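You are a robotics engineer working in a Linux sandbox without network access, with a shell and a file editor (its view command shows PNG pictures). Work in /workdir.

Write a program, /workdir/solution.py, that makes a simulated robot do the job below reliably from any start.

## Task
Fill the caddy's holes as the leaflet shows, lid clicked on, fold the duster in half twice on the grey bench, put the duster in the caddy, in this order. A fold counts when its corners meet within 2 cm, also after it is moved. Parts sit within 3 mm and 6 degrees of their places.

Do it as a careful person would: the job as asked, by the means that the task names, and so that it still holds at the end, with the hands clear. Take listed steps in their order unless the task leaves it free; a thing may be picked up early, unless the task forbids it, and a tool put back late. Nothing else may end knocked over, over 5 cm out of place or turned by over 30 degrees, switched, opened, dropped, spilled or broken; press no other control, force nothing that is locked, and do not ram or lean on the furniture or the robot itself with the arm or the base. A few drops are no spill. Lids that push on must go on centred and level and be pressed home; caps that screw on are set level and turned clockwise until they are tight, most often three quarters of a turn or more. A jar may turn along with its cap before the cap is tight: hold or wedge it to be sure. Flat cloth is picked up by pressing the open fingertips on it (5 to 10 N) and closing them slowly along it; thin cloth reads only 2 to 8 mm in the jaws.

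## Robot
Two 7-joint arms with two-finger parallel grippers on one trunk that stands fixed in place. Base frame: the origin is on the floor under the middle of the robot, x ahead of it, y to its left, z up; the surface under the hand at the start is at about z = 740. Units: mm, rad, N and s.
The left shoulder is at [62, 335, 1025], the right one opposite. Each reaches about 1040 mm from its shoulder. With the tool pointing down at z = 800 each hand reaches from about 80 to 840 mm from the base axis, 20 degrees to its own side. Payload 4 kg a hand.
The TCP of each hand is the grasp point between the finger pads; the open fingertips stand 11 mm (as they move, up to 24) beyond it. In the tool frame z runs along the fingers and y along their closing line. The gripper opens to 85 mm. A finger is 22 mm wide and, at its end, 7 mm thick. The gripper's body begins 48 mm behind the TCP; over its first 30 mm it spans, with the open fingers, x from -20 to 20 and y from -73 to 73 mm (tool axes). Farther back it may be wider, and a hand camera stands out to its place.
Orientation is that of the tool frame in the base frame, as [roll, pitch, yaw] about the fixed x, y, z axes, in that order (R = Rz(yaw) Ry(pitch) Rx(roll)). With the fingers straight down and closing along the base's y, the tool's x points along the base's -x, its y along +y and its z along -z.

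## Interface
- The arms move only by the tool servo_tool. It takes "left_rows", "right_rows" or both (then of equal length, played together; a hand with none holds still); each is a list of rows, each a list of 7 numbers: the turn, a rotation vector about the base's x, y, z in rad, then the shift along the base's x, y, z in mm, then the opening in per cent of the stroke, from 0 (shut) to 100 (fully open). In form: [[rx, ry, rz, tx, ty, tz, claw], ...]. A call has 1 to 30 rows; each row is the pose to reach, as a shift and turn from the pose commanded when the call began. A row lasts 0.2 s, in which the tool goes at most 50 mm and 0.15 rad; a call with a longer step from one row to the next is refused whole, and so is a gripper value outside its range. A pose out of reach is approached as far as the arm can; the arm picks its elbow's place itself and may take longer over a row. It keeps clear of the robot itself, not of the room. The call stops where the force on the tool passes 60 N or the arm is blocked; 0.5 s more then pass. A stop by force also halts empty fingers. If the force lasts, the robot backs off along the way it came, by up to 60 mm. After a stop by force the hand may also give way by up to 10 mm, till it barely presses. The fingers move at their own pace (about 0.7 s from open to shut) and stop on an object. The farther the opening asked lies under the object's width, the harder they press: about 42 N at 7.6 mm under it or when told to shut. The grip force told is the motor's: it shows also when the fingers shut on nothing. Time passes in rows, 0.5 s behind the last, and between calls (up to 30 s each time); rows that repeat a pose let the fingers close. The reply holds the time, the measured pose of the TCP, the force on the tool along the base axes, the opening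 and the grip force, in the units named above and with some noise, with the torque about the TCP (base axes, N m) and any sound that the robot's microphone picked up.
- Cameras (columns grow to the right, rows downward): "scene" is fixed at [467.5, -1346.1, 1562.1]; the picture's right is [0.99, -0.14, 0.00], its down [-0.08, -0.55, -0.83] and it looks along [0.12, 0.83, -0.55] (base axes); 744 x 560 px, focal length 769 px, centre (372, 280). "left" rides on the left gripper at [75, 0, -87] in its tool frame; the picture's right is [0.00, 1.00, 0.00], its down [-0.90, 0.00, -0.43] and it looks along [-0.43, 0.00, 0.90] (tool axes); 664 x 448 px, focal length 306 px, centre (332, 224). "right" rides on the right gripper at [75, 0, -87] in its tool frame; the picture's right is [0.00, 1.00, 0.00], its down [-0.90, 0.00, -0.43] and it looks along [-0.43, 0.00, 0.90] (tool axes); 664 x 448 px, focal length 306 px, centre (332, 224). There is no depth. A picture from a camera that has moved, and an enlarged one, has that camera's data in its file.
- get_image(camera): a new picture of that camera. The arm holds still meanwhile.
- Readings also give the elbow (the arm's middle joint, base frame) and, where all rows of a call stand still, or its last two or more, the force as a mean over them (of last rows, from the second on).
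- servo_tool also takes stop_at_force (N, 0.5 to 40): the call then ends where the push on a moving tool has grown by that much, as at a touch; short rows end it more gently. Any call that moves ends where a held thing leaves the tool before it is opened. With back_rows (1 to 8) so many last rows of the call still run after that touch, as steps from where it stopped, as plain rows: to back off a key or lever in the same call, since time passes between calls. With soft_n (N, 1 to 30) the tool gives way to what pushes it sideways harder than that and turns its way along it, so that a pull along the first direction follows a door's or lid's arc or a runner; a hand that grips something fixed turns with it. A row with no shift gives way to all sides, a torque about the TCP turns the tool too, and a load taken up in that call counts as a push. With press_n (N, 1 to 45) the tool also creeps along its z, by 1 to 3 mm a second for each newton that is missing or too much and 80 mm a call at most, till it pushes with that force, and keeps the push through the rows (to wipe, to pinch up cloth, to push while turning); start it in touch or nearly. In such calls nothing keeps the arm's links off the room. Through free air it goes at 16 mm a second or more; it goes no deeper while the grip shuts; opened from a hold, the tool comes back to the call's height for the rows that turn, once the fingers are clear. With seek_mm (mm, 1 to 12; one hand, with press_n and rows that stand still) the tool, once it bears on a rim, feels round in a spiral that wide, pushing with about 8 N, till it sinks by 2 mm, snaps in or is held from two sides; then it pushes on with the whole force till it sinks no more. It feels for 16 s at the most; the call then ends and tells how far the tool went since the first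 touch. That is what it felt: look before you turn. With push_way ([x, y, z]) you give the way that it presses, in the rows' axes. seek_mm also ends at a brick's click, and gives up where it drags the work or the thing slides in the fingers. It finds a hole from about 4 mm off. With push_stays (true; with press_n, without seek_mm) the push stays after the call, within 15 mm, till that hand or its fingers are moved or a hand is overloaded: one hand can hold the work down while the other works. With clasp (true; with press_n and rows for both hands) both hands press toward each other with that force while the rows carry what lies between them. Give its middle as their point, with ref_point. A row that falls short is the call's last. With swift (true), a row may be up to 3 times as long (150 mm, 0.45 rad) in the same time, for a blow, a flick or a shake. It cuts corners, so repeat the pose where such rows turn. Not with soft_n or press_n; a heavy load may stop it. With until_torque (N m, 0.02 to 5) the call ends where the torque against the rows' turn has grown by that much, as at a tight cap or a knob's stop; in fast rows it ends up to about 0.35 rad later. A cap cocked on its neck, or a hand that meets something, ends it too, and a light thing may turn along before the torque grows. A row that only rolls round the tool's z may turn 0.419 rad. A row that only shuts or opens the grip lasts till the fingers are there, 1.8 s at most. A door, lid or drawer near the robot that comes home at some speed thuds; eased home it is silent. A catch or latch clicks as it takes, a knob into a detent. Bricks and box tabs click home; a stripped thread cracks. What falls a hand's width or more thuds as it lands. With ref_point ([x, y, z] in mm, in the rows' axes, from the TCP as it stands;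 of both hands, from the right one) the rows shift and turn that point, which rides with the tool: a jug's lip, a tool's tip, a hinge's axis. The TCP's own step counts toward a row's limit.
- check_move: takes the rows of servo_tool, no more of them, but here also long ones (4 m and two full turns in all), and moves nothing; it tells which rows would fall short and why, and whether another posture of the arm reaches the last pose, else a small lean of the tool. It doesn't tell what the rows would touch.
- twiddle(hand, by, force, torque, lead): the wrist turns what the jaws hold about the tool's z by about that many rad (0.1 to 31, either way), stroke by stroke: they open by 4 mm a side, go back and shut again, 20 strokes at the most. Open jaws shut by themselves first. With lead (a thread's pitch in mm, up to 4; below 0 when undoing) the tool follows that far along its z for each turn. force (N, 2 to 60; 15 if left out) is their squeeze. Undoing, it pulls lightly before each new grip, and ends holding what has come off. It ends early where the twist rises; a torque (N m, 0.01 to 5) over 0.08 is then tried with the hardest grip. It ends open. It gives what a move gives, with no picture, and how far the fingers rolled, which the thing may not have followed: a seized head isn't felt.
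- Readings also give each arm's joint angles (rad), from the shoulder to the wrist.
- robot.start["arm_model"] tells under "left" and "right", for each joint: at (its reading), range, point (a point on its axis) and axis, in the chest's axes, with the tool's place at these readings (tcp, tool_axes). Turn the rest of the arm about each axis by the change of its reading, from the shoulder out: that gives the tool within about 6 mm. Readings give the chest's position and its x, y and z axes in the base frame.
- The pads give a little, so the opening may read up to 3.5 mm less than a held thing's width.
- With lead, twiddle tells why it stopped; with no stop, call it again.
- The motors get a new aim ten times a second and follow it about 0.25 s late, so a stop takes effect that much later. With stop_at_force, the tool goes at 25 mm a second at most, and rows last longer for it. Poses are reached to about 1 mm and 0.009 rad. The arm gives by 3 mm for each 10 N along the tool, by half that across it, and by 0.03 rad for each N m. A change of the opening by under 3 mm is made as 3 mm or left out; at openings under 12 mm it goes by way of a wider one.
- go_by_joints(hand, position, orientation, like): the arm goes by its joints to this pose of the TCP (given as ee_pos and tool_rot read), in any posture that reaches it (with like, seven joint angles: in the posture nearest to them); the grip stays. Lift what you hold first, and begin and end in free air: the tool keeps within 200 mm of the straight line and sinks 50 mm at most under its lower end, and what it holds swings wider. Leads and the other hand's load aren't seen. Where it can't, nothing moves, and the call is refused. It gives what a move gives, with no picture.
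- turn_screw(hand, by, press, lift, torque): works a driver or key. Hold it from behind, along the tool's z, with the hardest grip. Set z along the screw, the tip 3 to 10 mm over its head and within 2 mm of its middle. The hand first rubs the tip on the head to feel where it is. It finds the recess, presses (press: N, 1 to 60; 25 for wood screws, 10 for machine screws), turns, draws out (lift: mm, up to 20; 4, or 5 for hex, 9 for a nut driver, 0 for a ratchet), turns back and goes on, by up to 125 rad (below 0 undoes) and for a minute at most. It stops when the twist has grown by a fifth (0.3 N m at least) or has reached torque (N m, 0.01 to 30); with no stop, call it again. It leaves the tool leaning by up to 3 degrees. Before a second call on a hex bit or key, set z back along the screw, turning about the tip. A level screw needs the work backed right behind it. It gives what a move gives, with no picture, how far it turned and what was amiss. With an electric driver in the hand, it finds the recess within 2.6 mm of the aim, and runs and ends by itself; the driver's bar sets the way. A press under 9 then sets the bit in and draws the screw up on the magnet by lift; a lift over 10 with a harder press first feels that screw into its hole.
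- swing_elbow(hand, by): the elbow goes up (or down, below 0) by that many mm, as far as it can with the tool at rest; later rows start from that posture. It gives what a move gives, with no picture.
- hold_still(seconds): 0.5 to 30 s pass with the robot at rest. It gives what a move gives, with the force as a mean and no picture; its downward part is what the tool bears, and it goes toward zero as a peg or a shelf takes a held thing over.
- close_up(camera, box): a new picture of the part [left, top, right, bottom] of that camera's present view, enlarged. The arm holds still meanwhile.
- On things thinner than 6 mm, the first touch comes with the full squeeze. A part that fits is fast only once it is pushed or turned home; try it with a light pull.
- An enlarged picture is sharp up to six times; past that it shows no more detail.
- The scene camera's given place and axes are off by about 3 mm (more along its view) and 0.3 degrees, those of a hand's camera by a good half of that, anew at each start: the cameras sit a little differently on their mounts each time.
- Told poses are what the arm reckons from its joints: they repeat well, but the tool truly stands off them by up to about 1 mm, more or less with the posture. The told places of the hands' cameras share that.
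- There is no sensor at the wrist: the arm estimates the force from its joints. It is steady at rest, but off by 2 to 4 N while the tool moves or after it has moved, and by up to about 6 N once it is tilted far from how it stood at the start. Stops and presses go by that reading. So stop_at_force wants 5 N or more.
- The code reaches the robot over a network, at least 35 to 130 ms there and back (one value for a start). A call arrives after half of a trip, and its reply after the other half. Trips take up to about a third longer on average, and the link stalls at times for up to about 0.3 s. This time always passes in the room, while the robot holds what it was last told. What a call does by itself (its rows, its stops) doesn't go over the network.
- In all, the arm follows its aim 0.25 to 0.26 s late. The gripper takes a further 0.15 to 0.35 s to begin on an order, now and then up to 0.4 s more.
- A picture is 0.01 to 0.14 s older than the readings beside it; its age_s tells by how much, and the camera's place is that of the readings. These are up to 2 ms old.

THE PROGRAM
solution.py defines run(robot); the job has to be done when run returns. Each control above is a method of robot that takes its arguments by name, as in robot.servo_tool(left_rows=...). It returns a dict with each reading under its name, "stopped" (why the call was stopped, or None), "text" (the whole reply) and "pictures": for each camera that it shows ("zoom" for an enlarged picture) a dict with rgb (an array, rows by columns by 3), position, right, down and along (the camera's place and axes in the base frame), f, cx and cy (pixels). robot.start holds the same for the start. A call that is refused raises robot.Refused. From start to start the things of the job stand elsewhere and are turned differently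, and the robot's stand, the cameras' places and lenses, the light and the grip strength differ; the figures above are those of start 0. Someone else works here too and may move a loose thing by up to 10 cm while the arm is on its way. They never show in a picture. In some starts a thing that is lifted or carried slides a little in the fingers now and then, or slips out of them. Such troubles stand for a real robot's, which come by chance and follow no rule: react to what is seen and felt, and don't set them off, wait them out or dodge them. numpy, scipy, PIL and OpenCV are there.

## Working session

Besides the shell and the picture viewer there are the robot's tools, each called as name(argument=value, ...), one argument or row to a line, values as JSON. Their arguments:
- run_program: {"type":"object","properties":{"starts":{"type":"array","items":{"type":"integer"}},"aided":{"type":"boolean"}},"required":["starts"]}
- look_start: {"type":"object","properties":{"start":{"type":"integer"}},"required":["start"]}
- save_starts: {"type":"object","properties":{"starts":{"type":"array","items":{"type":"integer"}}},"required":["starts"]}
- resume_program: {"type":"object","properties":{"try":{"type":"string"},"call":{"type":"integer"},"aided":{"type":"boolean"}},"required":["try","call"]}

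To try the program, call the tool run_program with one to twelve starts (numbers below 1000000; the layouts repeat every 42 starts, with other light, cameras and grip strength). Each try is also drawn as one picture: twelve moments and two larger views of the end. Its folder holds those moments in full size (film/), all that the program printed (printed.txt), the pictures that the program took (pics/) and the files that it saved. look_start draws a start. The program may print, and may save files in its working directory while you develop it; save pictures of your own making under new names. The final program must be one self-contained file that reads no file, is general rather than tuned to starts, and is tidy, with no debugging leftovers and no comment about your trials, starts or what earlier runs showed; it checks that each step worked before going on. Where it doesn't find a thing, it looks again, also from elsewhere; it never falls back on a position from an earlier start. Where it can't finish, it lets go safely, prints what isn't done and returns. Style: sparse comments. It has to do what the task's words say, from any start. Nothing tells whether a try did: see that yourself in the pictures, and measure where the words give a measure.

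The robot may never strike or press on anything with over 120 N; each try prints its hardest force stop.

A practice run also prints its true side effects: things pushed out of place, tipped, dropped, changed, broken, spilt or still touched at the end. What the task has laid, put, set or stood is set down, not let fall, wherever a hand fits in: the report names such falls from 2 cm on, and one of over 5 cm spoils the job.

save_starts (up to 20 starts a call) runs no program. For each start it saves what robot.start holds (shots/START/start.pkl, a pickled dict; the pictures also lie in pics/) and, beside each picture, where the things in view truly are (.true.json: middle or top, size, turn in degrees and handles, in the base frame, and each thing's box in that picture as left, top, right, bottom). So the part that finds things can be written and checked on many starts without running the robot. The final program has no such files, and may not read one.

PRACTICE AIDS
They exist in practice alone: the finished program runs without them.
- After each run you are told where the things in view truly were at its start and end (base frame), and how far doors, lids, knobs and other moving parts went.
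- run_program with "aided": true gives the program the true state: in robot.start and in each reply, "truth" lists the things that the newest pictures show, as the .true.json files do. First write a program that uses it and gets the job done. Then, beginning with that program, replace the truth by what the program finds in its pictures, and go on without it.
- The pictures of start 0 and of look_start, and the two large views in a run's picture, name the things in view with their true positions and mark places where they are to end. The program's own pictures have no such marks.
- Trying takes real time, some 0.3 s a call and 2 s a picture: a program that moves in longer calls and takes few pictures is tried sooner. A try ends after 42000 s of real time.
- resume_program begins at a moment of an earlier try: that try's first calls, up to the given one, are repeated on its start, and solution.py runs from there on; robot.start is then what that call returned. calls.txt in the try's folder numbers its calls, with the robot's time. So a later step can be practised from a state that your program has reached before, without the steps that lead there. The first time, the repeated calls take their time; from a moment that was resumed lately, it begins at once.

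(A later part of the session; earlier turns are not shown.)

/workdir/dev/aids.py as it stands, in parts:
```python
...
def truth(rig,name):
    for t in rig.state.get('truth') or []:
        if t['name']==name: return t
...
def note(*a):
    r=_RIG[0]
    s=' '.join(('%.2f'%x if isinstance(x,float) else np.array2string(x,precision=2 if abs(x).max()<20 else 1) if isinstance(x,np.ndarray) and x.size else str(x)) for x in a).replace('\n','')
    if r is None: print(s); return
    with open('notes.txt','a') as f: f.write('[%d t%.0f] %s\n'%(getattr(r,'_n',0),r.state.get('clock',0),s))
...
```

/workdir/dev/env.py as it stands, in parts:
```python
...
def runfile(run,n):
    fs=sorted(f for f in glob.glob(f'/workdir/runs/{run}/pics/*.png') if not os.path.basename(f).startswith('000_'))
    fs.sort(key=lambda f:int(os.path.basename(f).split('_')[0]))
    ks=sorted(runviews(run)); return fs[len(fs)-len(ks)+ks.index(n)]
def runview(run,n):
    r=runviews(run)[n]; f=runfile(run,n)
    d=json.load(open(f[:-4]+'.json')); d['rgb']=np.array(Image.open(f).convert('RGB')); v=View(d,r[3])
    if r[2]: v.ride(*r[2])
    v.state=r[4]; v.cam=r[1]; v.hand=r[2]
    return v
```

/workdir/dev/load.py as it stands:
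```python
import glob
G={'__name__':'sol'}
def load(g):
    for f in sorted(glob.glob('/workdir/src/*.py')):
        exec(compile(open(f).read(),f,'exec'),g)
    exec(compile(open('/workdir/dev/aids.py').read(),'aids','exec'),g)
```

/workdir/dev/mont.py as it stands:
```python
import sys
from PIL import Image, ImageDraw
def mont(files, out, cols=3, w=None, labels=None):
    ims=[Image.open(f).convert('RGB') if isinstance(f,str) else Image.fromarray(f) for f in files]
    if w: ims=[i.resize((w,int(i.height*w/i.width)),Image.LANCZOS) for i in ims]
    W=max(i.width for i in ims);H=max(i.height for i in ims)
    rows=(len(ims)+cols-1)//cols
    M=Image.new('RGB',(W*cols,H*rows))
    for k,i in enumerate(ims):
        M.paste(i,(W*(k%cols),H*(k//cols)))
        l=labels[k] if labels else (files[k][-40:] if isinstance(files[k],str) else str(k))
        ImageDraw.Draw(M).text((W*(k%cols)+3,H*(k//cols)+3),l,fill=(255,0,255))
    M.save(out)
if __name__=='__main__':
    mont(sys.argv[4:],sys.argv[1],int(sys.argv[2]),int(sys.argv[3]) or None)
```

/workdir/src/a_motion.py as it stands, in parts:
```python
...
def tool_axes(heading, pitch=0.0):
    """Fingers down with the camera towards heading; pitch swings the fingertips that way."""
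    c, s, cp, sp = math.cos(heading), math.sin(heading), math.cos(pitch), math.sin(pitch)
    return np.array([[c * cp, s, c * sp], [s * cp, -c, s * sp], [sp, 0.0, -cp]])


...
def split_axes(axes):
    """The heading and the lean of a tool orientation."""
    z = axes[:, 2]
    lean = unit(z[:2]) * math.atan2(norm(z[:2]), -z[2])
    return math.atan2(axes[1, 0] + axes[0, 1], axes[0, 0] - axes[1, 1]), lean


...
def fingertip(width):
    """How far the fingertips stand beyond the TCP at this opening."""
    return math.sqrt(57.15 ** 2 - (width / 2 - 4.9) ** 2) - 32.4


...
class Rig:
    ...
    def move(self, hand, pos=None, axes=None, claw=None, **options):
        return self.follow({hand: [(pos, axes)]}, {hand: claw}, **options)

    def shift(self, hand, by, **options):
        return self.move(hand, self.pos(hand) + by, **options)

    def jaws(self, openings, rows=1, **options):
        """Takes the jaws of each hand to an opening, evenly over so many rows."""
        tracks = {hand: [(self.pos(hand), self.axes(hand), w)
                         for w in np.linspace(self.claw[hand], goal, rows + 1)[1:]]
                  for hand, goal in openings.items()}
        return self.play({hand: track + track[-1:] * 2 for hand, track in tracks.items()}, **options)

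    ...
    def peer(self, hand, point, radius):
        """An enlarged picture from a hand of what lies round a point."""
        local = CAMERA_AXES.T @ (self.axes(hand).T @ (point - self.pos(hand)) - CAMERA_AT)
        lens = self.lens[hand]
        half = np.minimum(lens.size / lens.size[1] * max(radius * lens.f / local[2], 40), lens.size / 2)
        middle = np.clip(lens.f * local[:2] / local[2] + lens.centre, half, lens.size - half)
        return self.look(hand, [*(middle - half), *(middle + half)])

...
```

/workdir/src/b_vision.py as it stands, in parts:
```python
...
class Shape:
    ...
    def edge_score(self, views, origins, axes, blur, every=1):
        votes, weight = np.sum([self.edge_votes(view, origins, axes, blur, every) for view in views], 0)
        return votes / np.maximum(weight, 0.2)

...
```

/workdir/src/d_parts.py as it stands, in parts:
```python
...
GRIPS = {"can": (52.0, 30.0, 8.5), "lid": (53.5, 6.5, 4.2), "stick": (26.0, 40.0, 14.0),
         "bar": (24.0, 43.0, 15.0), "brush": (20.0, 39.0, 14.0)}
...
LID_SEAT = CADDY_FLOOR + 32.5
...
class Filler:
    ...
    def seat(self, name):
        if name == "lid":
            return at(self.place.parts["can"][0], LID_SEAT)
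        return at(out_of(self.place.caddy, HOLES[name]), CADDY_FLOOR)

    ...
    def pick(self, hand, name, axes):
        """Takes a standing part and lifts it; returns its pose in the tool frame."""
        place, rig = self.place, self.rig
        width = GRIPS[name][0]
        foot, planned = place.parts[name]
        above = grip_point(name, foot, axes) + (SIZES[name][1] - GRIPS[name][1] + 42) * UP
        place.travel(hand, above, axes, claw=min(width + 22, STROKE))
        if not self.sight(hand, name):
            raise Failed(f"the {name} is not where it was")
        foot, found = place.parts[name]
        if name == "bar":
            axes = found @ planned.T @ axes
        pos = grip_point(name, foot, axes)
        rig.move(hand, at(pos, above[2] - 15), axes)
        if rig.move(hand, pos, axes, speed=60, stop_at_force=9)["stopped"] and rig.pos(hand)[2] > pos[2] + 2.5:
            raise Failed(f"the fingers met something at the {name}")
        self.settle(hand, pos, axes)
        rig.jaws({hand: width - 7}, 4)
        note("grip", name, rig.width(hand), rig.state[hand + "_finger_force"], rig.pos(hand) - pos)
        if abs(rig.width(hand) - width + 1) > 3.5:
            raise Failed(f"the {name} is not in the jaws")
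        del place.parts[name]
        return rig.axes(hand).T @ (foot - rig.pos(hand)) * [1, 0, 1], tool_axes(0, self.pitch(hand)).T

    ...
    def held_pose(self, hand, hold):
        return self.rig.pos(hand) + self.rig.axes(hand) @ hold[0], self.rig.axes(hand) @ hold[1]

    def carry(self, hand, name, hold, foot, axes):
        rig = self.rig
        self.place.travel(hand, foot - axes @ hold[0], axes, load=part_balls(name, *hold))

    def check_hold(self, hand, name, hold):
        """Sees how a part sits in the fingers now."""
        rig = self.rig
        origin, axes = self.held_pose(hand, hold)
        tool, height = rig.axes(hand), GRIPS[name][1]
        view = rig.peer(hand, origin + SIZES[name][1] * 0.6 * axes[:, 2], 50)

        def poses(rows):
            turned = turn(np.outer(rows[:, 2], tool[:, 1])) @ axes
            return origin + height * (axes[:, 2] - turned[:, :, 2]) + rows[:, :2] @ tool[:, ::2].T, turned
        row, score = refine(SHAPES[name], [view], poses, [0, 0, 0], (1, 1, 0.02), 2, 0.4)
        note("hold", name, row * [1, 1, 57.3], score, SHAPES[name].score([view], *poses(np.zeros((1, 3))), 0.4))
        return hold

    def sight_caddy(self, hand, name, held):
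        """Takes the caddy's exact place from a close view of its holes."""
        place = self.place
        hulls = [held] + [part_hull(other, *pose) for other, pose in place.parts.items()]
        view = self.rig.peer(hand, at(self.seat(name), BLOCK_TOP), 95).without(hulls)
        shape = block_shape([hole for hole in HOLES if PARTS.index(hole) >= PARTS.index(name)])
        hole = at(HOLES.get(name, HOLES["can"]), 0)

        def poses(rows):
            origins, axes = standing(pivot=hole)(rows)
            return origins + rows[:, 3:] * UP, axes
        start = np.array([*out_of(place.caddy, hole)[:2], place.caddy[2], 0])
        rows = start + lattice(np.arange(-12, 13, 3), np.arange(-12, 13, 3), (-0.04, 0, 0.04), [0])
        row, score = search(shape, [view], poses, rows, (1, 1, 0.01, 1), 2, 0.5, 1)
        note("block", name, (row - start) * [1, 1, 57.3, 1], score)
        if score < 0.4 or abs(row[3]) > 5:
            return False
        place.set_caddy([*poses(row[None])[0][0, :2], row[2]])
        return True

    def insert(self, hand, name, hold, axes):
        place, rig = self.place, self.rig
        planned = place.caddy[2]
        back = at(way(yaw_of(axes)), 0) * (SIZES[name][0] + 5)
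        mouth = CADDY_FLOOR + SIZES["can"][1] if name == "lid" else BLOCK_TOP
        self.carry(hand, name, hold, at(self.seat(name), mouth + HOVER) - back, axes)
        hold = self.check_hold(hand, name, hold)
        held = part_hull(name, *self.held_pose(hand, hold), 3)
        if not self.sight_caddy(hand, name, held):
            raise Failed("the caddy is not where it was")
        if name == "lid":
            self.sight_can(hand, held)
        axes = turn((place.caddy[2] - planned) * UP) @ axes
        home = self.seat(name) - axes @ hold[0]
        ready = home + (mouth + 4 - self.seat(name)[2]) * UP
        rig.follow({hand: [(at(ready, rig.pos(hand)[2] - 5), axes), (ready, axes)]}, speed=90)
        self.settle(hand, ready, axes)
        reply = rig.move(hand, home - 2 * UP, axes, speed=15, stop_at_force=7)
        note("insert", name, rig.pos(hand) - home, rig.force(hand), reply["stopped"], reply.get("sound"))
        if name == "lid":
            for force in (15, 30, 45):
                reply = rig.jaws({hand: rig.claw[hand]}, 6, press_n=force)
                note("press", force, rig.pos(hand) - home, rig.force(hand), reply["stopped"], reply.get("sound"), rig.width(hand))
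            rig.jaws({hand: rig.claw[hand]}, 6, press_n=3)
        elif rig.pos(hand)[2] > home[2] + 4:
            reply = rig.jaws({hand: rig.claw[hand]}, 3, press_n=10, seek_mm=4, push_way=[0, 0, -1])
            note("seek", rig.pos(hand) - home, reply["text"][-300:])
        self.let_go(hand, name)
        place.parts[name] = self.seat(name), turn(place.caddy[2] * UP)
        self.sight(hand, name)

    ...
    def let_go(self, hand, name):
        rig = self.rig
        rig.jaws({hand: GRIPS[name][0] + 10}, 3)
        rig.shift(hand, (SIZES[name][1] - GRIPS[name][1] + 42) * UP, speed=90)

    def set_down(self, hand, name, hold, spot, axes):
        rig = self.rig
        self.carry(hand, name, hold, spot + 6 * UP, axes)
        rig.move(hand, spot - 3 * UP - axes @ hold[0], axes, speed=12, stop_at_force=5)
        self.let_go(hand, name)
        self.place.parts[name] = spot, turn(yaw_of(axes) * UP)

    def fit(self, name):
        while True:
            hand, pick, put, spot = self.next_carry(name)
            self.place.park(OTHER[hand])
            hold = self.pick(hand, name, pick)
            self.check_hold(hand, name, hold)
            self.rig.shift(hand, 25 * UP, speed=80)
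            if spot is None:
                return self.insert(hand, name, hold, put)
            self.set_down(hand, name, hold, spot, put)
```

```bash
cd /workdir && cut -c1-190 runs/009_start5/notes.txt | sed 's/stopped in row.*asked.*got//; s/np.float64//g';  tail -14 runs/009_start30/notes.txt | cut -c1-150; python3 - <<'E'
import sys; sys.path.insert(0,'dev')
from env import *
import re
fs=[]
for l in open('runs/009_start5/notes.txt'):
    m=re.match(r'\[(\d+) .*?\] (hold|rim|sight)',l)
    if m: fs.append((runfile('009_start5',int(m[1])),l[:60]))
fs=fs[3:]+[(runfile('009_start30',39),'30')]
mont([f[0] for f in fs],'tmp/m.png',5,400,[f[1] for f in fs])
E
```

```text
[4 t7] furniture [ 675.4 -180.3    0. ] 0.50 [ 912.1 -127.3   -1.6] 0.65
[10 t12] caddy [ 558.  -524.     2.8] 0.63
[10 t12] part bar [405.9  63.5   0.4] 0.57
[10 t12] part can [ 434.8 -128.     0. ] 0.55
[10 t12] part stick [ 446.2 -250.     0. ] 0.48
[10 t12] part lid [477.9 -25.    0. ] 0.72
[10 t12] part brush [ 369.9 -207.6    0. ] 0.66
[10 t12] plan can [inf, (1.2)] right None
[13 t22] sight can [ 435.6 -125.9    0. ] 0.48 [0.88 2.07]
[17 t28] grip can 52.00 21.40 [0.46 0.4  0.39]
[18 t28] hold can [ -3.23   4.08 -18.21] 0.59 [0.37]
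[21 t32] hold can [ -4.22   5.2  -18.48] 0.59 [0.28]
[22 t32] block can [1.08 0.66 0.11 0.66] 0.70
[25 t37] insert can [-0.05  0.33  0.3 ] [0.5 0.6 1. ] stopped in row 8 (right hand): the force on the tool changed by as much as was asked; the commanded pose now lies on the row's line, as 
[28 t41] sight can [ 664.6 -441.     0. ] 0.43 [-1.02 -0.73]
[28 t41] plan lid [inf, (0.3)] right None
[30 t44] sight lid [479.  -22.3   0. ] 0.74 [1.1  2.69]
[34 t50] grip lid 53.60 18.30 [0.43 0.3  0.19]
[35 t50] hold lid [-0.8   0.66 -3.06] 0.73 [0.71]
[38 t55] hold lid [-10.5   12.   -10.31] 0.40 [0.59]
[39 t55] block lid [-0.19 -0.19 -0.08  0.19] 0.72
[40 t55] rim [2.5  0.89] [1.48 0.16] 0.74
[43 t59] insert lid [-0.31  0.33  6.  ] [0.1 2.  2. ] stopped in row 6 (right hand): the force on the tool changed by as much as was asked; the commanded pose now lies on the row's line, as 
[44 t62] press 15 [ 0.19  0.23 -1.8 ] [-5.4  3.2 13.8] None None 53.20
[45 t64] press 30 [  0.79   0.33 -17.8 ] [-11.1   3.   30.5] None None 52.80
[46 t66] press 45 [  0.99   0.03 -18.  ] [-17.3   3.8  45.2] None None 53.20
[50 t72] sight lid [ 662.8 -443.1    0. ] 0.74 [-4.13 -2.85]
[50 t72] plan stick [inf, (0.2)] right None
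[52 t74] sight stick [ 446.7 -249.3    0. ] 0.56 [0.54 0.74]
[56 t81] grip stick 25.60 18.50 [ 0.46 -0.74  0.33]
[57 t81] hold stick [-0.33  0.42  1.72] 0.30 [0.27]
[60 t84] hold stick [-0.84 -0.14  1.77] 0.26 [0.16]
[61 t84] block stick [-0.47  0.    0.05 -0.89] 0.72
[64 t89] insert stick [0.1  0.49 0.  ] [0.3 2.3 4.1] None None
[67 t92] sight stick [ 602.7 -419.6    0. ] 0.47 [ 0.22 -0.38]
[67 t92] plan bar [inf, (0.1)] right None
[69 t96] sight bar [405.2  65.    0.3] 0.66 [-0.74  1.58]
[73 t103] grip bar 24.00 23.30 [ 0.42  0.06 -0.71]
[74 t103] hold bar [ 2.11 -2.02 -1.67] 0.63 [0.6]
[77 t108] hold bar [-1.59  1.97  2.1 ] 0.68 [0.64]
[78 t108] block bar [ 0.38 -0.05 -0.08 -0.61] 0.75
[81 t113] insert bar [ 0.02 -0.07  0.1 ] [-1.4  0.4  4.7] None None
[84 t116] sight bar [ 555.3 -403.4    1.2] 0.45 [ 0.73 -0.52]
[84 t116] plan brush [(3.4), (0.5)] right None
[86 t119] sight brush [ 371.9 -206.6    0. ] 0.45 [2.05 1.07]
[90 t127] grip brush 20.40 23.20 [ 0.07 -0.03  0.38]
[91 t127] hold brush [ -4.92 -12.98  -6.02] 0.38 [0.23]
[94 t130] hold brush [ 6.89 -3.94 -8.43] 0.31 [0.25]
[95 t130] block brush [-0.09 -0.09  0.11 -1.03] 0.70
[98 t134] insert brush [-0.12 -0.1   6.1 ] [ 0.7 -0.2  0. ] stopped in row 8 (right hand): the force on the tool changed by as much as was asked; the commanded pose now lies on the row's lin
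[99 t152]   >> the right tool went since the first touch: [0.1, -0.3, -0.1]
[99 t152] seek [ 0.08 -0.4   6.  ] 2, 1.831, -0.155, 0.653, -0.047]right_elbow: [315.9, -342.8, 1359.1]right joints allow a turn about the tool's z of: [3.84, -4.189]the right tool went sinc
[102 t156] sight brush [ 509.6 -388.4    0. ] 0.45 [-0.34 -0.65]
[102 t156] CHECKPOINT filled
[13 t22] sight can [617.8  -1.3   0. ] 0.58 [-1.09  0.01]
[17 t29] grip can 51.70 26.90 [-0.02  0.27  0.09]
[18 t29] hold can [ -0.33   2.39 -13.  ] 0.64 [0.57]
[21 t33] hold can [ -0.23   1.88 -12.68] 0.47 [0.39]
[22 t33] block can [-0.66  1.12  0.03 -0.09] 0.71
[25 t38] insert can [0.47 0.3  0.1 ] [-0.8 -0.4  5. ] None None
[28 t42] sight can [ 628.1 -317.9    0. ] 0.40 [ 0.57 -0.08]
[28 t42] plan lid [np.float64(2.9), np.float64(0.8)] right None
[30 t47] sight lid [502.3 203.5   0. ] 0.66 [-0.21  2.11]
[34 t54] grip lid 53.20 25.00 [0.31 0.02 0.71]
[35 t54] hold lid [-0.52  1.55 -4.03] 0.71 [0.67]
[38 t59] hold lid [-0.89  0.7   0.91] 0.61 [0.57]
[39 t59] block lid [ 0.19 -0.56  0.05 -1.17] 0.33
[39 t59] CHECKPOINT filled
```

View /workdir/tmp/m.png

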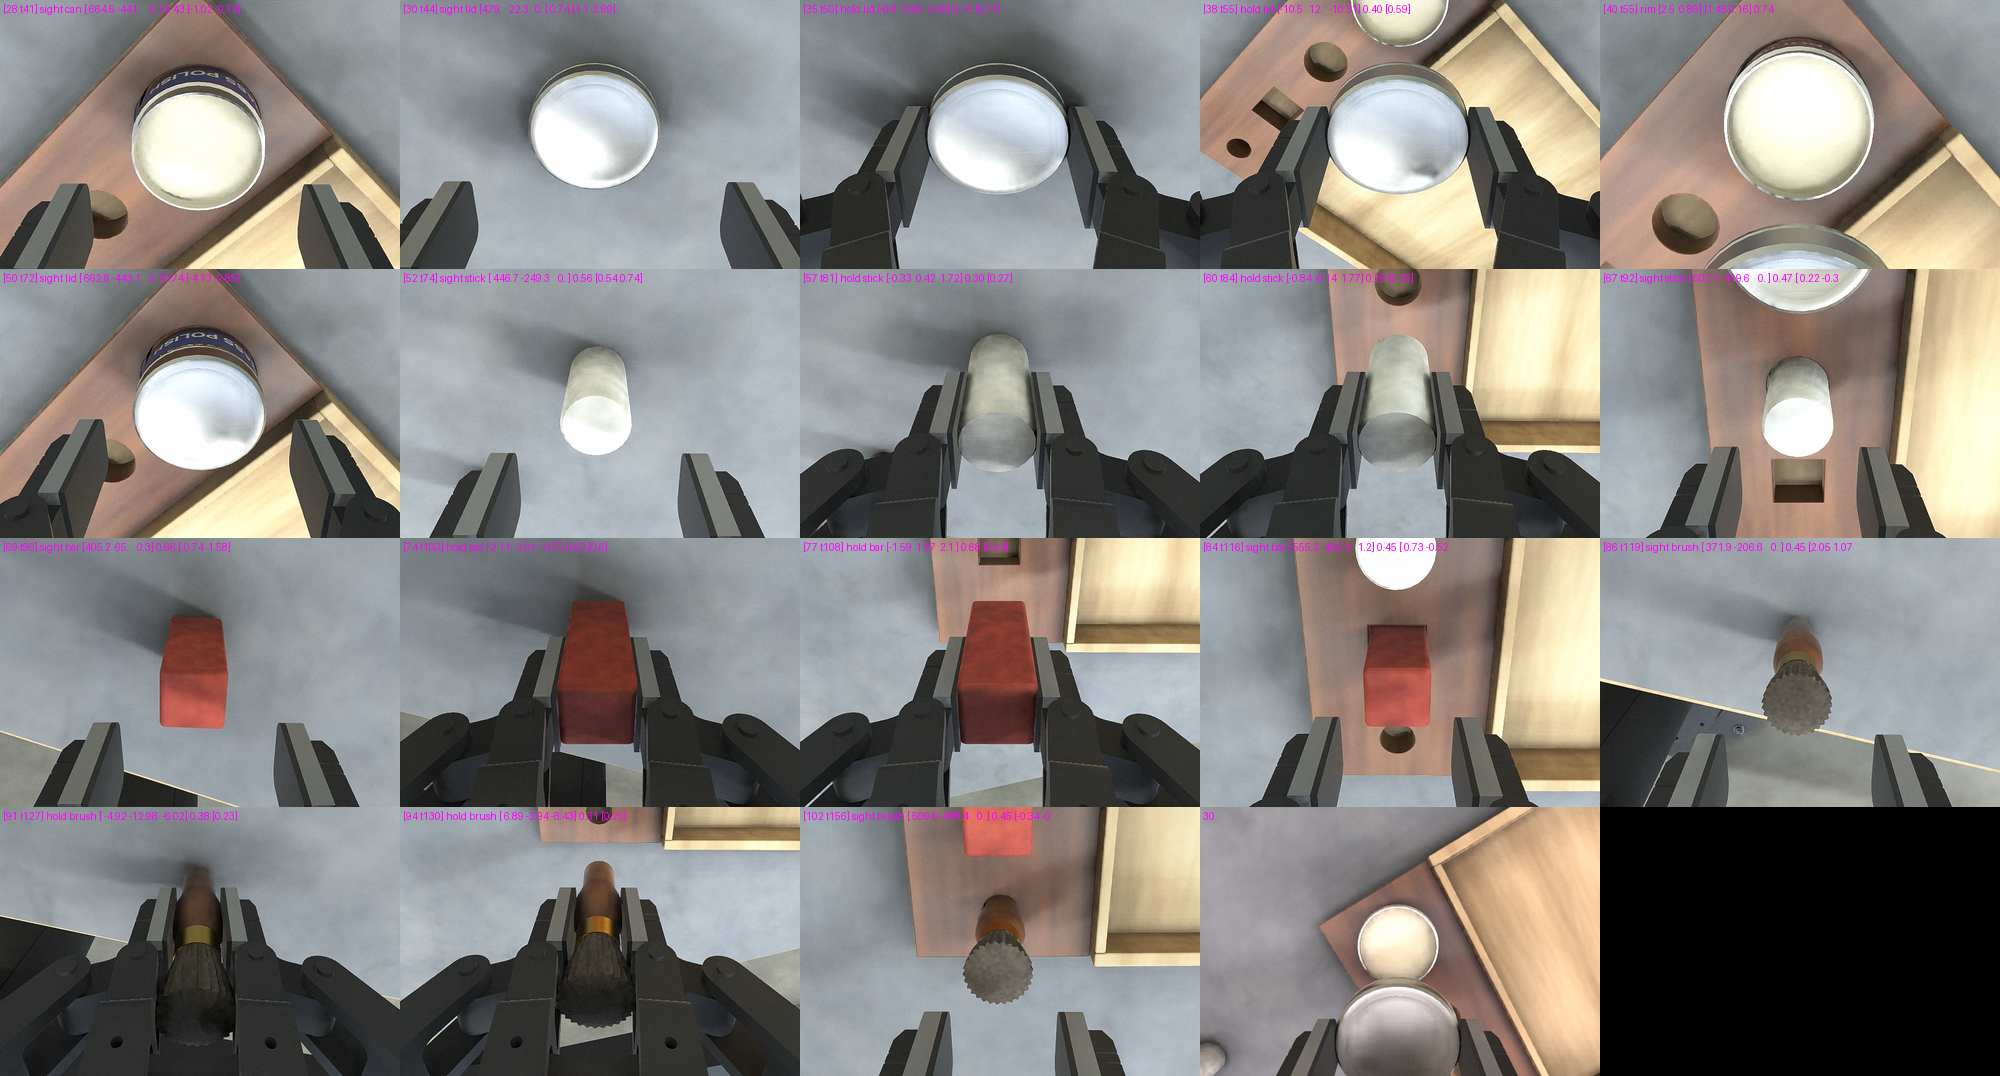

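```bash
cd /workdir
python3 - <<'E'
s=open('src/d_parts.py').read()
i=s.index('    def check_hold'); j=s.index('    def sight_caddy')
s=s[:i]+'''    def check_hold(self, hand, name, hold):
        """Sees how far a part has slid down in the fingers."""
        rig = self.rig
        origin, axes = self.held_pose(hand, hold)
        view = rig.peer(hand, origin + SIZES[name][1] * 0.6 * axes[:, 2], 50)
        slides = np.arange(-8, 22, 0.25)
        scores = SHAPES[name].edge_score([view], origin - np.outer(slides, UP), np.tile(axes, (len(slides), 1, 1)), 0.7)
        slide = slides[np.argmax(scores)]
        note("hold", name, slide, scores.max(), true_hold(rig, hand, name, origin))
        return (hold[0] - slide * rig.axes(hand)[2], hold[1]) if abs(slide) > 2 else hold

'''+s[j:]
s=s.replace('''        note("block", name, (row - start) * [1, 1, 57.3, 1], score)
        if score < 0.4 or abs(row[3]) > 5:''','''        note("block", name, (row - start) * [1, 1, 57.3, 1], score, shape.edge_score([view], *poses(row[None]), 0.5))
        if score < 0.2 or shape.edge_score([view], *poses(row[None]), 0.5)[0] < 0.48 or abs(row[3]) > 5:''')
i=s.index('            for force in (15, 30, 45):'); j=s.index('        elif rig.pos(hand)[2] > home')
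s=s[:i]+'''            rig.jaws({hand: GRIPS[name][0] + 10}, 3)
            rig.shift(hand, 22 * UP)
            rig.jaws({hand: 12}, 2)
            top = at(self.seat(name), LID_SEAT + 11) - fingertip(12) * axes[:, 2]
            rig.move(hand, top + 9 * UP, axes)
            rig.move(hand, top - 2 * UP, axes, speed=12, stop_at_force=6)
            note("touch", rig.pos(hand) - top, rig.force(hand))
            for force in (10, 20, 30, 45, 10):
                reply = rig.jaws({hand: rig.claw[hand]}, 3, press_n=force, push_way=[0, 0, -1])
                note("press", force, rig.pos(hand) - top, rig.force(hand), reply["stopped"], reply.get("sound"), truth(rig, "can lid"))
'''+s[j:]
s=s.replace('''            self.check_hold(hand, name, hold)
            self.rig.shift''','''            self.rig.shift''').replace('''        self.carry(hand, name, hold, spot + 6 * UP, axes)
''','''        self.carry(hand, name, hold, spot + 28 * UP, axes)
        hold = self.check_hold(hand, name, hold)
        rig.move(hand, spot + 5 * UP - axes @ hold[0], axes)
''').replace("rig.jaws({hand: width - 7}, 4)","rig.jaws({hand: width - 10}, 4)")
open('src/d_parts.py','w').write(s)
E
cat >> dev/aids.py <<'E'
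TN={'can':'blue polish can','lid':'can lid','stick':'white lime stick','bar':'red rouge bar','brush':'dabbing brush'}
def true_hold(rig,hand,name,origin):
    t=truth(rig,TN[name])
    if not t: return ''
    d=np.array(t['centre'])-origin-SIZES[name][1]/2*UP
    return 'TRUE %s tilt %s'%(tool_axes(split_axes(rig.axes(hand))[0]).T@d,t['tilt'])
E
```

```text
(no output)
```

run_program(
  starts=[1,3,15,19,24,36],
  aided=true,
)

```text
start 1: the program ran to its end; ended at 89 s after 39 calls; force stops 0; side effects: pk lid is still touched; picture: runs/010_start1/film.png
truly, at the start (base frame, mm): wooden caddy middle [483.0, -292.0, 757.0], turned -150.0 degrees; blue polish can middle [358.0, 429.0, 761.0], turned 18.0 degrees; white lime stick middle [307.0, -53.0, 768.0], turned 26.0 degrees; red rouge bar middle [380.0, 207.0, 771.0], turned 18.0 degrees; dabbing brush middle [380.0, 87.0, 781.0], turned -98.0 degrees; can lid middle [354.0, 290.0, 745.0], turned 33.0 degrees; duster middle [529.0, 172.0, 762.0], its own corners [[542.0, 270.0, 741.0], [531.0, 191.0, 740.0], [505.0, 30.0, 741.0], [575.0, 129.0, 741.0]], 21% lying open; grey bench top [575.0, -130.0, 740.0], turned -90.0 degrees; caddy top [504.0, -328.0, 746.0], turned -150.0 degrees; leaflet middle [790.0, -214.0, 873.0], turned -90.0 degrees
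truly, at the end (base frame, mm): wooden caddy middle [480.0, -295.0, 757.0], turned -150.0 degrees; blue polish can middle [486.0, -160.0, 767.0], turned -38.0 degrees; white lime stick middle [307.0, -53.0, 768.0], turned 26.0 degrees; red rouge bar middle [380.0, 207.0, 771.0], turned 18.0 degrees; dabbing brush middle [380.0, 87.0, 781.0], turned -98.0 degrees; can lid middle [455.0, -167.0, 854.0], turned -27.0 degrees; duster middle [529.0, 172.0, 762.0], its own corners [[542.0, 270.0, 741.0], [531.0, 191.0, 740.0], [505.0, 30.0, 741.0], [575.0, 129.0, 741.0]], 21% lying open; grey bench top [575.0, -130.0, 740.0], turned -90.0 degrees; caddy top [502.0, -331.0, 746.0], turned -150.0 degrees; leaflet middle [790.0, -214.0, 873.0], turned -90.0 degrees
FAILED the caddy is not where it was

start 3: the program ran to its end; ended at 35 s after 19 calls; force stops 0; side effects: none; picture: runs/010_start3/film.png
truly, at the start (base frame, mm): wooden caddy middle [450.0, -322.0, 757.0], turned -63.0 degrees; blue polish can middle [492.0, 36.0, 761.0], turned -165.0 degrees; white lime stick middle [416.0, 9.0, 768.0], turned -13.0 degrees; red rouge bar middle [379.0, 295.0, 771.0], turned -24.0 degrees; dabbing brush middle [316.0, 66.0, 781.0], turned -57.0 degrees; can lid middle [271.0, 341.0, 745.0], turned -16.0 degrees; duster middle [559.0, 255.0, 759.0], its own corners [[562.0, 352.0, 741.0], [559.0, 275.0, 740.0], [546.0, 114.0, 741.0], [571.0, 152.0, 770.0]], 18% lying open; grey bench top [575.0, -80.0, 740.0], turned -90.0 degrees; caddy top [488.0, -303.0, 746.0], turned -63.0 degrees; leaflet middle [801.0, 1.0, 873.0], turned -90.0 degrees
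truly, at the end (base frame, mm): wooden caddy middle [450.0, -322.0, 757.0], turned -63.0 degrees; blue polish can middle [495.0, -16.0, 761.0], turned 179.0 degrees; white lime stick middle [416.0, 9.0, 768.0], turned -13.0 degrees; red rouge bar middle [379.0, 295.0, 771.0], turned -24.0 degrees; dabbing brush middle [316.0, 66.0, 781.0], turned -57.0 degrees; can lid middle [271.0, 341.0, 745.0], turned -16.0 degrees; duster middle [559.0, 255.0, 759.0], its own corners [[562.0, 352.0, 741.0], [559.0, 275.0, 740.0], [546.0, 114.0, 741.0], [571.0, 152.0, 770.0]], 18% lying open; grey bench top [575.0, -80.0, 740.0], turned -90.0 degrees; caddy top [488.0, -303.0, 746.0], turned -63.0 degrees; leaflet middle [801.0, 1.0, 873.0], turned -90.0 degrees
FAILED the load left the fingers

start 15: the program ran to its end; ended at 114 s after 63 calls; force stops 0; side effects: pk lime is still touched; picture: runs/010_start15/film.png
truly, at the start (base frame, mm): wooden caddy middle [711.0, -285.0, 757.0], turned 107.0 degrees; blue polish can middle [606.0, 177.0, 761.0], turned -13.0 degrees; white lime stick middle [623.0, 297.0, 768.0], turned 151.0 degrees; red rouge bar middle [525.0, 38.0, 771.0], turned 115.0 degrees; dabbing brush middle [618.0, 101.0, 781.0], turned -45.0 degrees; can lid middle [792.0, -13.0, 745.0], turned 76.0 degrees; duster middle [773.0, 145.0, 757.0], its own corners [[785.0, 247.0, 741.0], [784.0, 153.0, 741.0], [763.0, 9.0, 741.0], [742.0, 53.0, 749.0]], 20% lying open; grey bench top [825.0, -130.0, 740.0], turned -90.0 degrees; caddy top [671.0, -297.0, 746.0], turned 107.0 degrees
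truly, at the end (base frame, mm): wooden caddy middle [716.0, -287.0, 757.0], turned 107.0 degrees; blue polish can middle [845.0, -324.0, 767.0], turned -87.0 degrees; white lime stick middle [810.0, -259.0, 853.0], turned 77.0 degrees; red rouge bar middle [525.0, 38.0, 771.0], turned 115.0 degrees; dabbing brush middle [618.0, 101.0, 781.0], turned -45.0 degrees; can lid middle [845.0, -324.0, 787.0], turned 5.0 degrees; duster middle [773.0, 145.0, 757.0], its own corners [[785.0, 247.0, 741.0], [784.0, 153.0, 741.0], [763.0, 9.0, 741.0], [743.0, 53.0, 749.0]], 20% lying open; grey bench top [825.0, -130.0, 740.0], turned -90.0 degrees; caddy top [676.0, -299.0, 746.0], turned 107.0 degrees; leaflet middle [1051.0, -205.0, 873.0], turned -85.0 degrees
FAILED the caddy is not where it was

start 19: the program crashed; ended at 13 s after 10 calls; force stops 0; side effects: none; picture: runs/010_start19/film.png
truly, at the start (base frame, mm): wooden caddy middle [520.0, -506.0, 757.0], turned 44.0 degrees; blue polish can middle [433.0, 112.0, 761.0], turned -113.0 degrees; white lime stick middle [423.0, -211.0, 768.0], turned 57.0 degrees; red rouge bar middle [438.0, 229.0, 771.0], turned 49.0 degrees; dabbing brush middle [331.0, -218.0, 781.0], turned 93.0 degrees; can lid middle [344.0, 232.0, 745.0], turned -100.0 degrees; duster middle [497.0, 106.0, 761.0], its own corners [[547.0, 193.0, 741.0], [528.0, 104.0, 741.0], [519.0, -41.0, 741.0], [477.0, 34.0, 764.0]], 26% lying open; grey bench top [625.0, -130.0, 740.0], turned -90.0 degrees; caddy top [491.0, -476.0, 746.0], turned 44.0 degrees; leaflet middle [823.0, -42.0, 873.0], turned -99.0 degrees
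truly, at the end (base frame, mm): wooden caddy middle [520.0, -506.0, 757.0], turned 44.0 degrees; blue polish can middle [433.0, 112.0, 761.0], turned -113.0 degrees; white lime stick middle [423.0, -211.0, 768.0], turned 57.0 degrees; red rouge bar middle [438.0, 229.0, 771.0], turned 49.0 degrees; dabbing brush middle [331.0, -218.0, 781.0], turned 93.0 degrees; can lid middle [344.0, 232.0, 745.0], turned -100.0 degrees; duster middle [497.0, 106.0, 761.0], its own corners [[547.0, 193.0, 741.0], [528.0, 104.0, 741.0], [519.0, -41.0, 741.0], [477.0, 34.0, 764.0]], 26% lying open; caddy top [491.0, -476.0, 746.0], turned 44.0 degrees
Traceback (most recent call last):
  File "solution.py", line 11, in run
    f.fit(n)
    ~~~~~^^^
  File "/workdir/src/d_parts.py", line 239, in fit
    hand, pick, put, spot = self.next_carry(name)
                            ~~~~~~~~~~~~~~~^^^^^^
  File "/workdir/src/d_parts.py", line 80, in next_carry
    origin, axes = self.place.parts[name]
                   ~~~~~~~~~~~~~~~~^^^^^^
KeyError: 'can'

start 24: the program ran to its end; ended at 188 s after 110 calls; force stops 0; side effects: none; picture: runs/010_start24/film.png
truly, at the start (base frame, mm): wooden caddy middle [606.0, -165.0, 757.0], turned 7.0 degrees; blue polish can middle [503.0, 173.0, 761.0], turned -154.0 degrees; white lime stick middle [637.0, 44.0, 768.0], turned -60.0 degrees; red rouge bar middle [403.0, 431.0, 771.0], turned 58.0 degrees; dabbing brush middle [473.0, 107.0, 781.0], turned -86.0 degrees; can lid middle [541.0, 413.0, 745.0], turned 152.0 degrees; duster middle [673.0, 290.0, 757.0], its own corners [[674.0, 405.0, 741.0], [678.0, 315.0, 741.0], [660.0, 153.0, 741.0], [730.0, 259.0, 768.0]], 23% lying open; grey bench top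 [725.0, 20.0, 740.0], turned -90.0 degrees; caddy top [601.0, -123.0, 746.0], turned 7.0 degrees
truly, at the end (base frame, mm): wooden caddy middle [607.0, -165.0, 757.0], turned 7.0 degrees; blue polish can middle [547.0, -287.0, 767.0], turned 122.0 degrees; white lime stick middle [613.0, -278.0, 774.0], turned -88.0 degrees; red rouge bar middle [662.0, -272.0, 777.0], turned -84.0 degrees; dabbing brush middle [476.0, 31.0, 752.0], turned -106.0 degrees; can lid middle [547.0, -287.0, 786.0], turned 54.0 degrees; duster middle [673.0, 290.0, 757.0], its own corners [[674.0, 405.0, 741.0], [678.0, 315.0, 741.0], [660.0, 153.0, 741.0], [730.0, 259.0, 768.0]], 23% lying open; caddy top [602.0, -124.0, 746.0], turned 7.0 degrees; leaflet middle [889.0, 56.0, 873.0], turned -90.0 degrees
FAILED the load left the fingers

start 36: the program ran to its end; ended at 173 s after 104 calls; force stops 0; side effects: none; picture: runs/010_start36/film.png
truly, at the start (base frame, mm): wooden caddy middle [602.0, 183.0, 757.0], turned 97.0 degrees; blue polish can middle [483.0, 890.0, 761.0], turned 72.0 degrees; white lime stick middle [364.0, 531.0, 768.0], turned 57.0 degrees; red rouge bar middle [418.0, 550.0, 771.0], turned 159.0 degrees; dabbing brush middle [444.0, 453.0, 781.0], turned 71.0 degrees; can lid middle [380.0, 361.0, 745.0], turned -123.0 degrees; duster middle [615.0, 596.0, 761.0], its own corners [[632.0, 700.0, 741.0], [619.0, 618.0, 740.0], [566.0, 457.0, 741.0], [653.0, 569.0, 744.0]], 20% lying open; grey bench top [675.0, 320.0, 740.0], turned -90.0 degrees; caddy top [560.0, 178.0, 746.0], turned 97.0 degrees
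truly, at the end (base frame, mm): wooden caddy middle [602.0, 183.0, 757.0], turned 97.0 degrees; blue polish can middle [722.0, 122.0, 767.0], turned -12.0 degrees; white lime stick middle [715.0, 188.0, 774.0], turned -52.0 degrees; red rouge bar middle [709.0, 239.0, 777.0], turned 6.0 degrees; dabbing brush middle [704.0, 286.0, 788.0], turned -27.0 degrees; can lid middle [722.0, 122.0, 786.0], turned 123.0 degrees; duster middle [615.0, 596.0, 761.0], its own corners [[632.0, 700.0, 741.0], [619.0, 618.0, 740.0], [566.0, 457.0, 741.0], [653.0, 569.0, 744.0]], 20% lying open; grey bench top [675.0, 320.0, 740.0], turned -90.0 degrees; caddy top [560.0, 178.0, 746.0], turned 97.0 degrees; leaflet middle [906.0, 236.0, 873.0], turned -87.0 degrees; brass pill box middle [485.0, -740.0, 751.0], turned -90.0 degrees; brown mailer left inner wall middle [473.0, -833.0, 741.0], turned to 0.0 degrees (shut 90.0, open 0.0)
truly, parts that move: brown mailer left inner wall turns from 90 (shut) to 0 (open) degrees: 0 at the start, 0 to 0 on the way, 0 at the end
```

```bash
cd /workdir && ls && wc -l src/*.py dev/*.py && cat solution.py
```

```text
dev
pics
runs
shots
solution.py
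src
start0
tmp
  250 src/a_motion.py
  363 src/b_vision.py
  292 src/c_world.py
  245 src/d_parts.py
   55 dev/aids.py
   39 dev/env.py
    6 dev/load.py
   15 dev/mont.py
   24 dev/t_close.py
   21 dev/t_wide.py
 1310 total
import os; os.environ['OPENBLAS_NUM_THREADS']='1'
import sys; sys.path.insert(0,'/workdir/dev')
import load; load.load(globals())
def run(robot):
    place=Workplace(Rig(robot))
    views=place.survey()
    for n in ('bar','can','stick','lid','brush'): place.find_part(n,views)
    f=Filler(place)
    try:
        for n in PARTS:
            f.fit(n)
    except Failed as e:
        print('FAILED',e)
    checkpoint(place,'filled')
```

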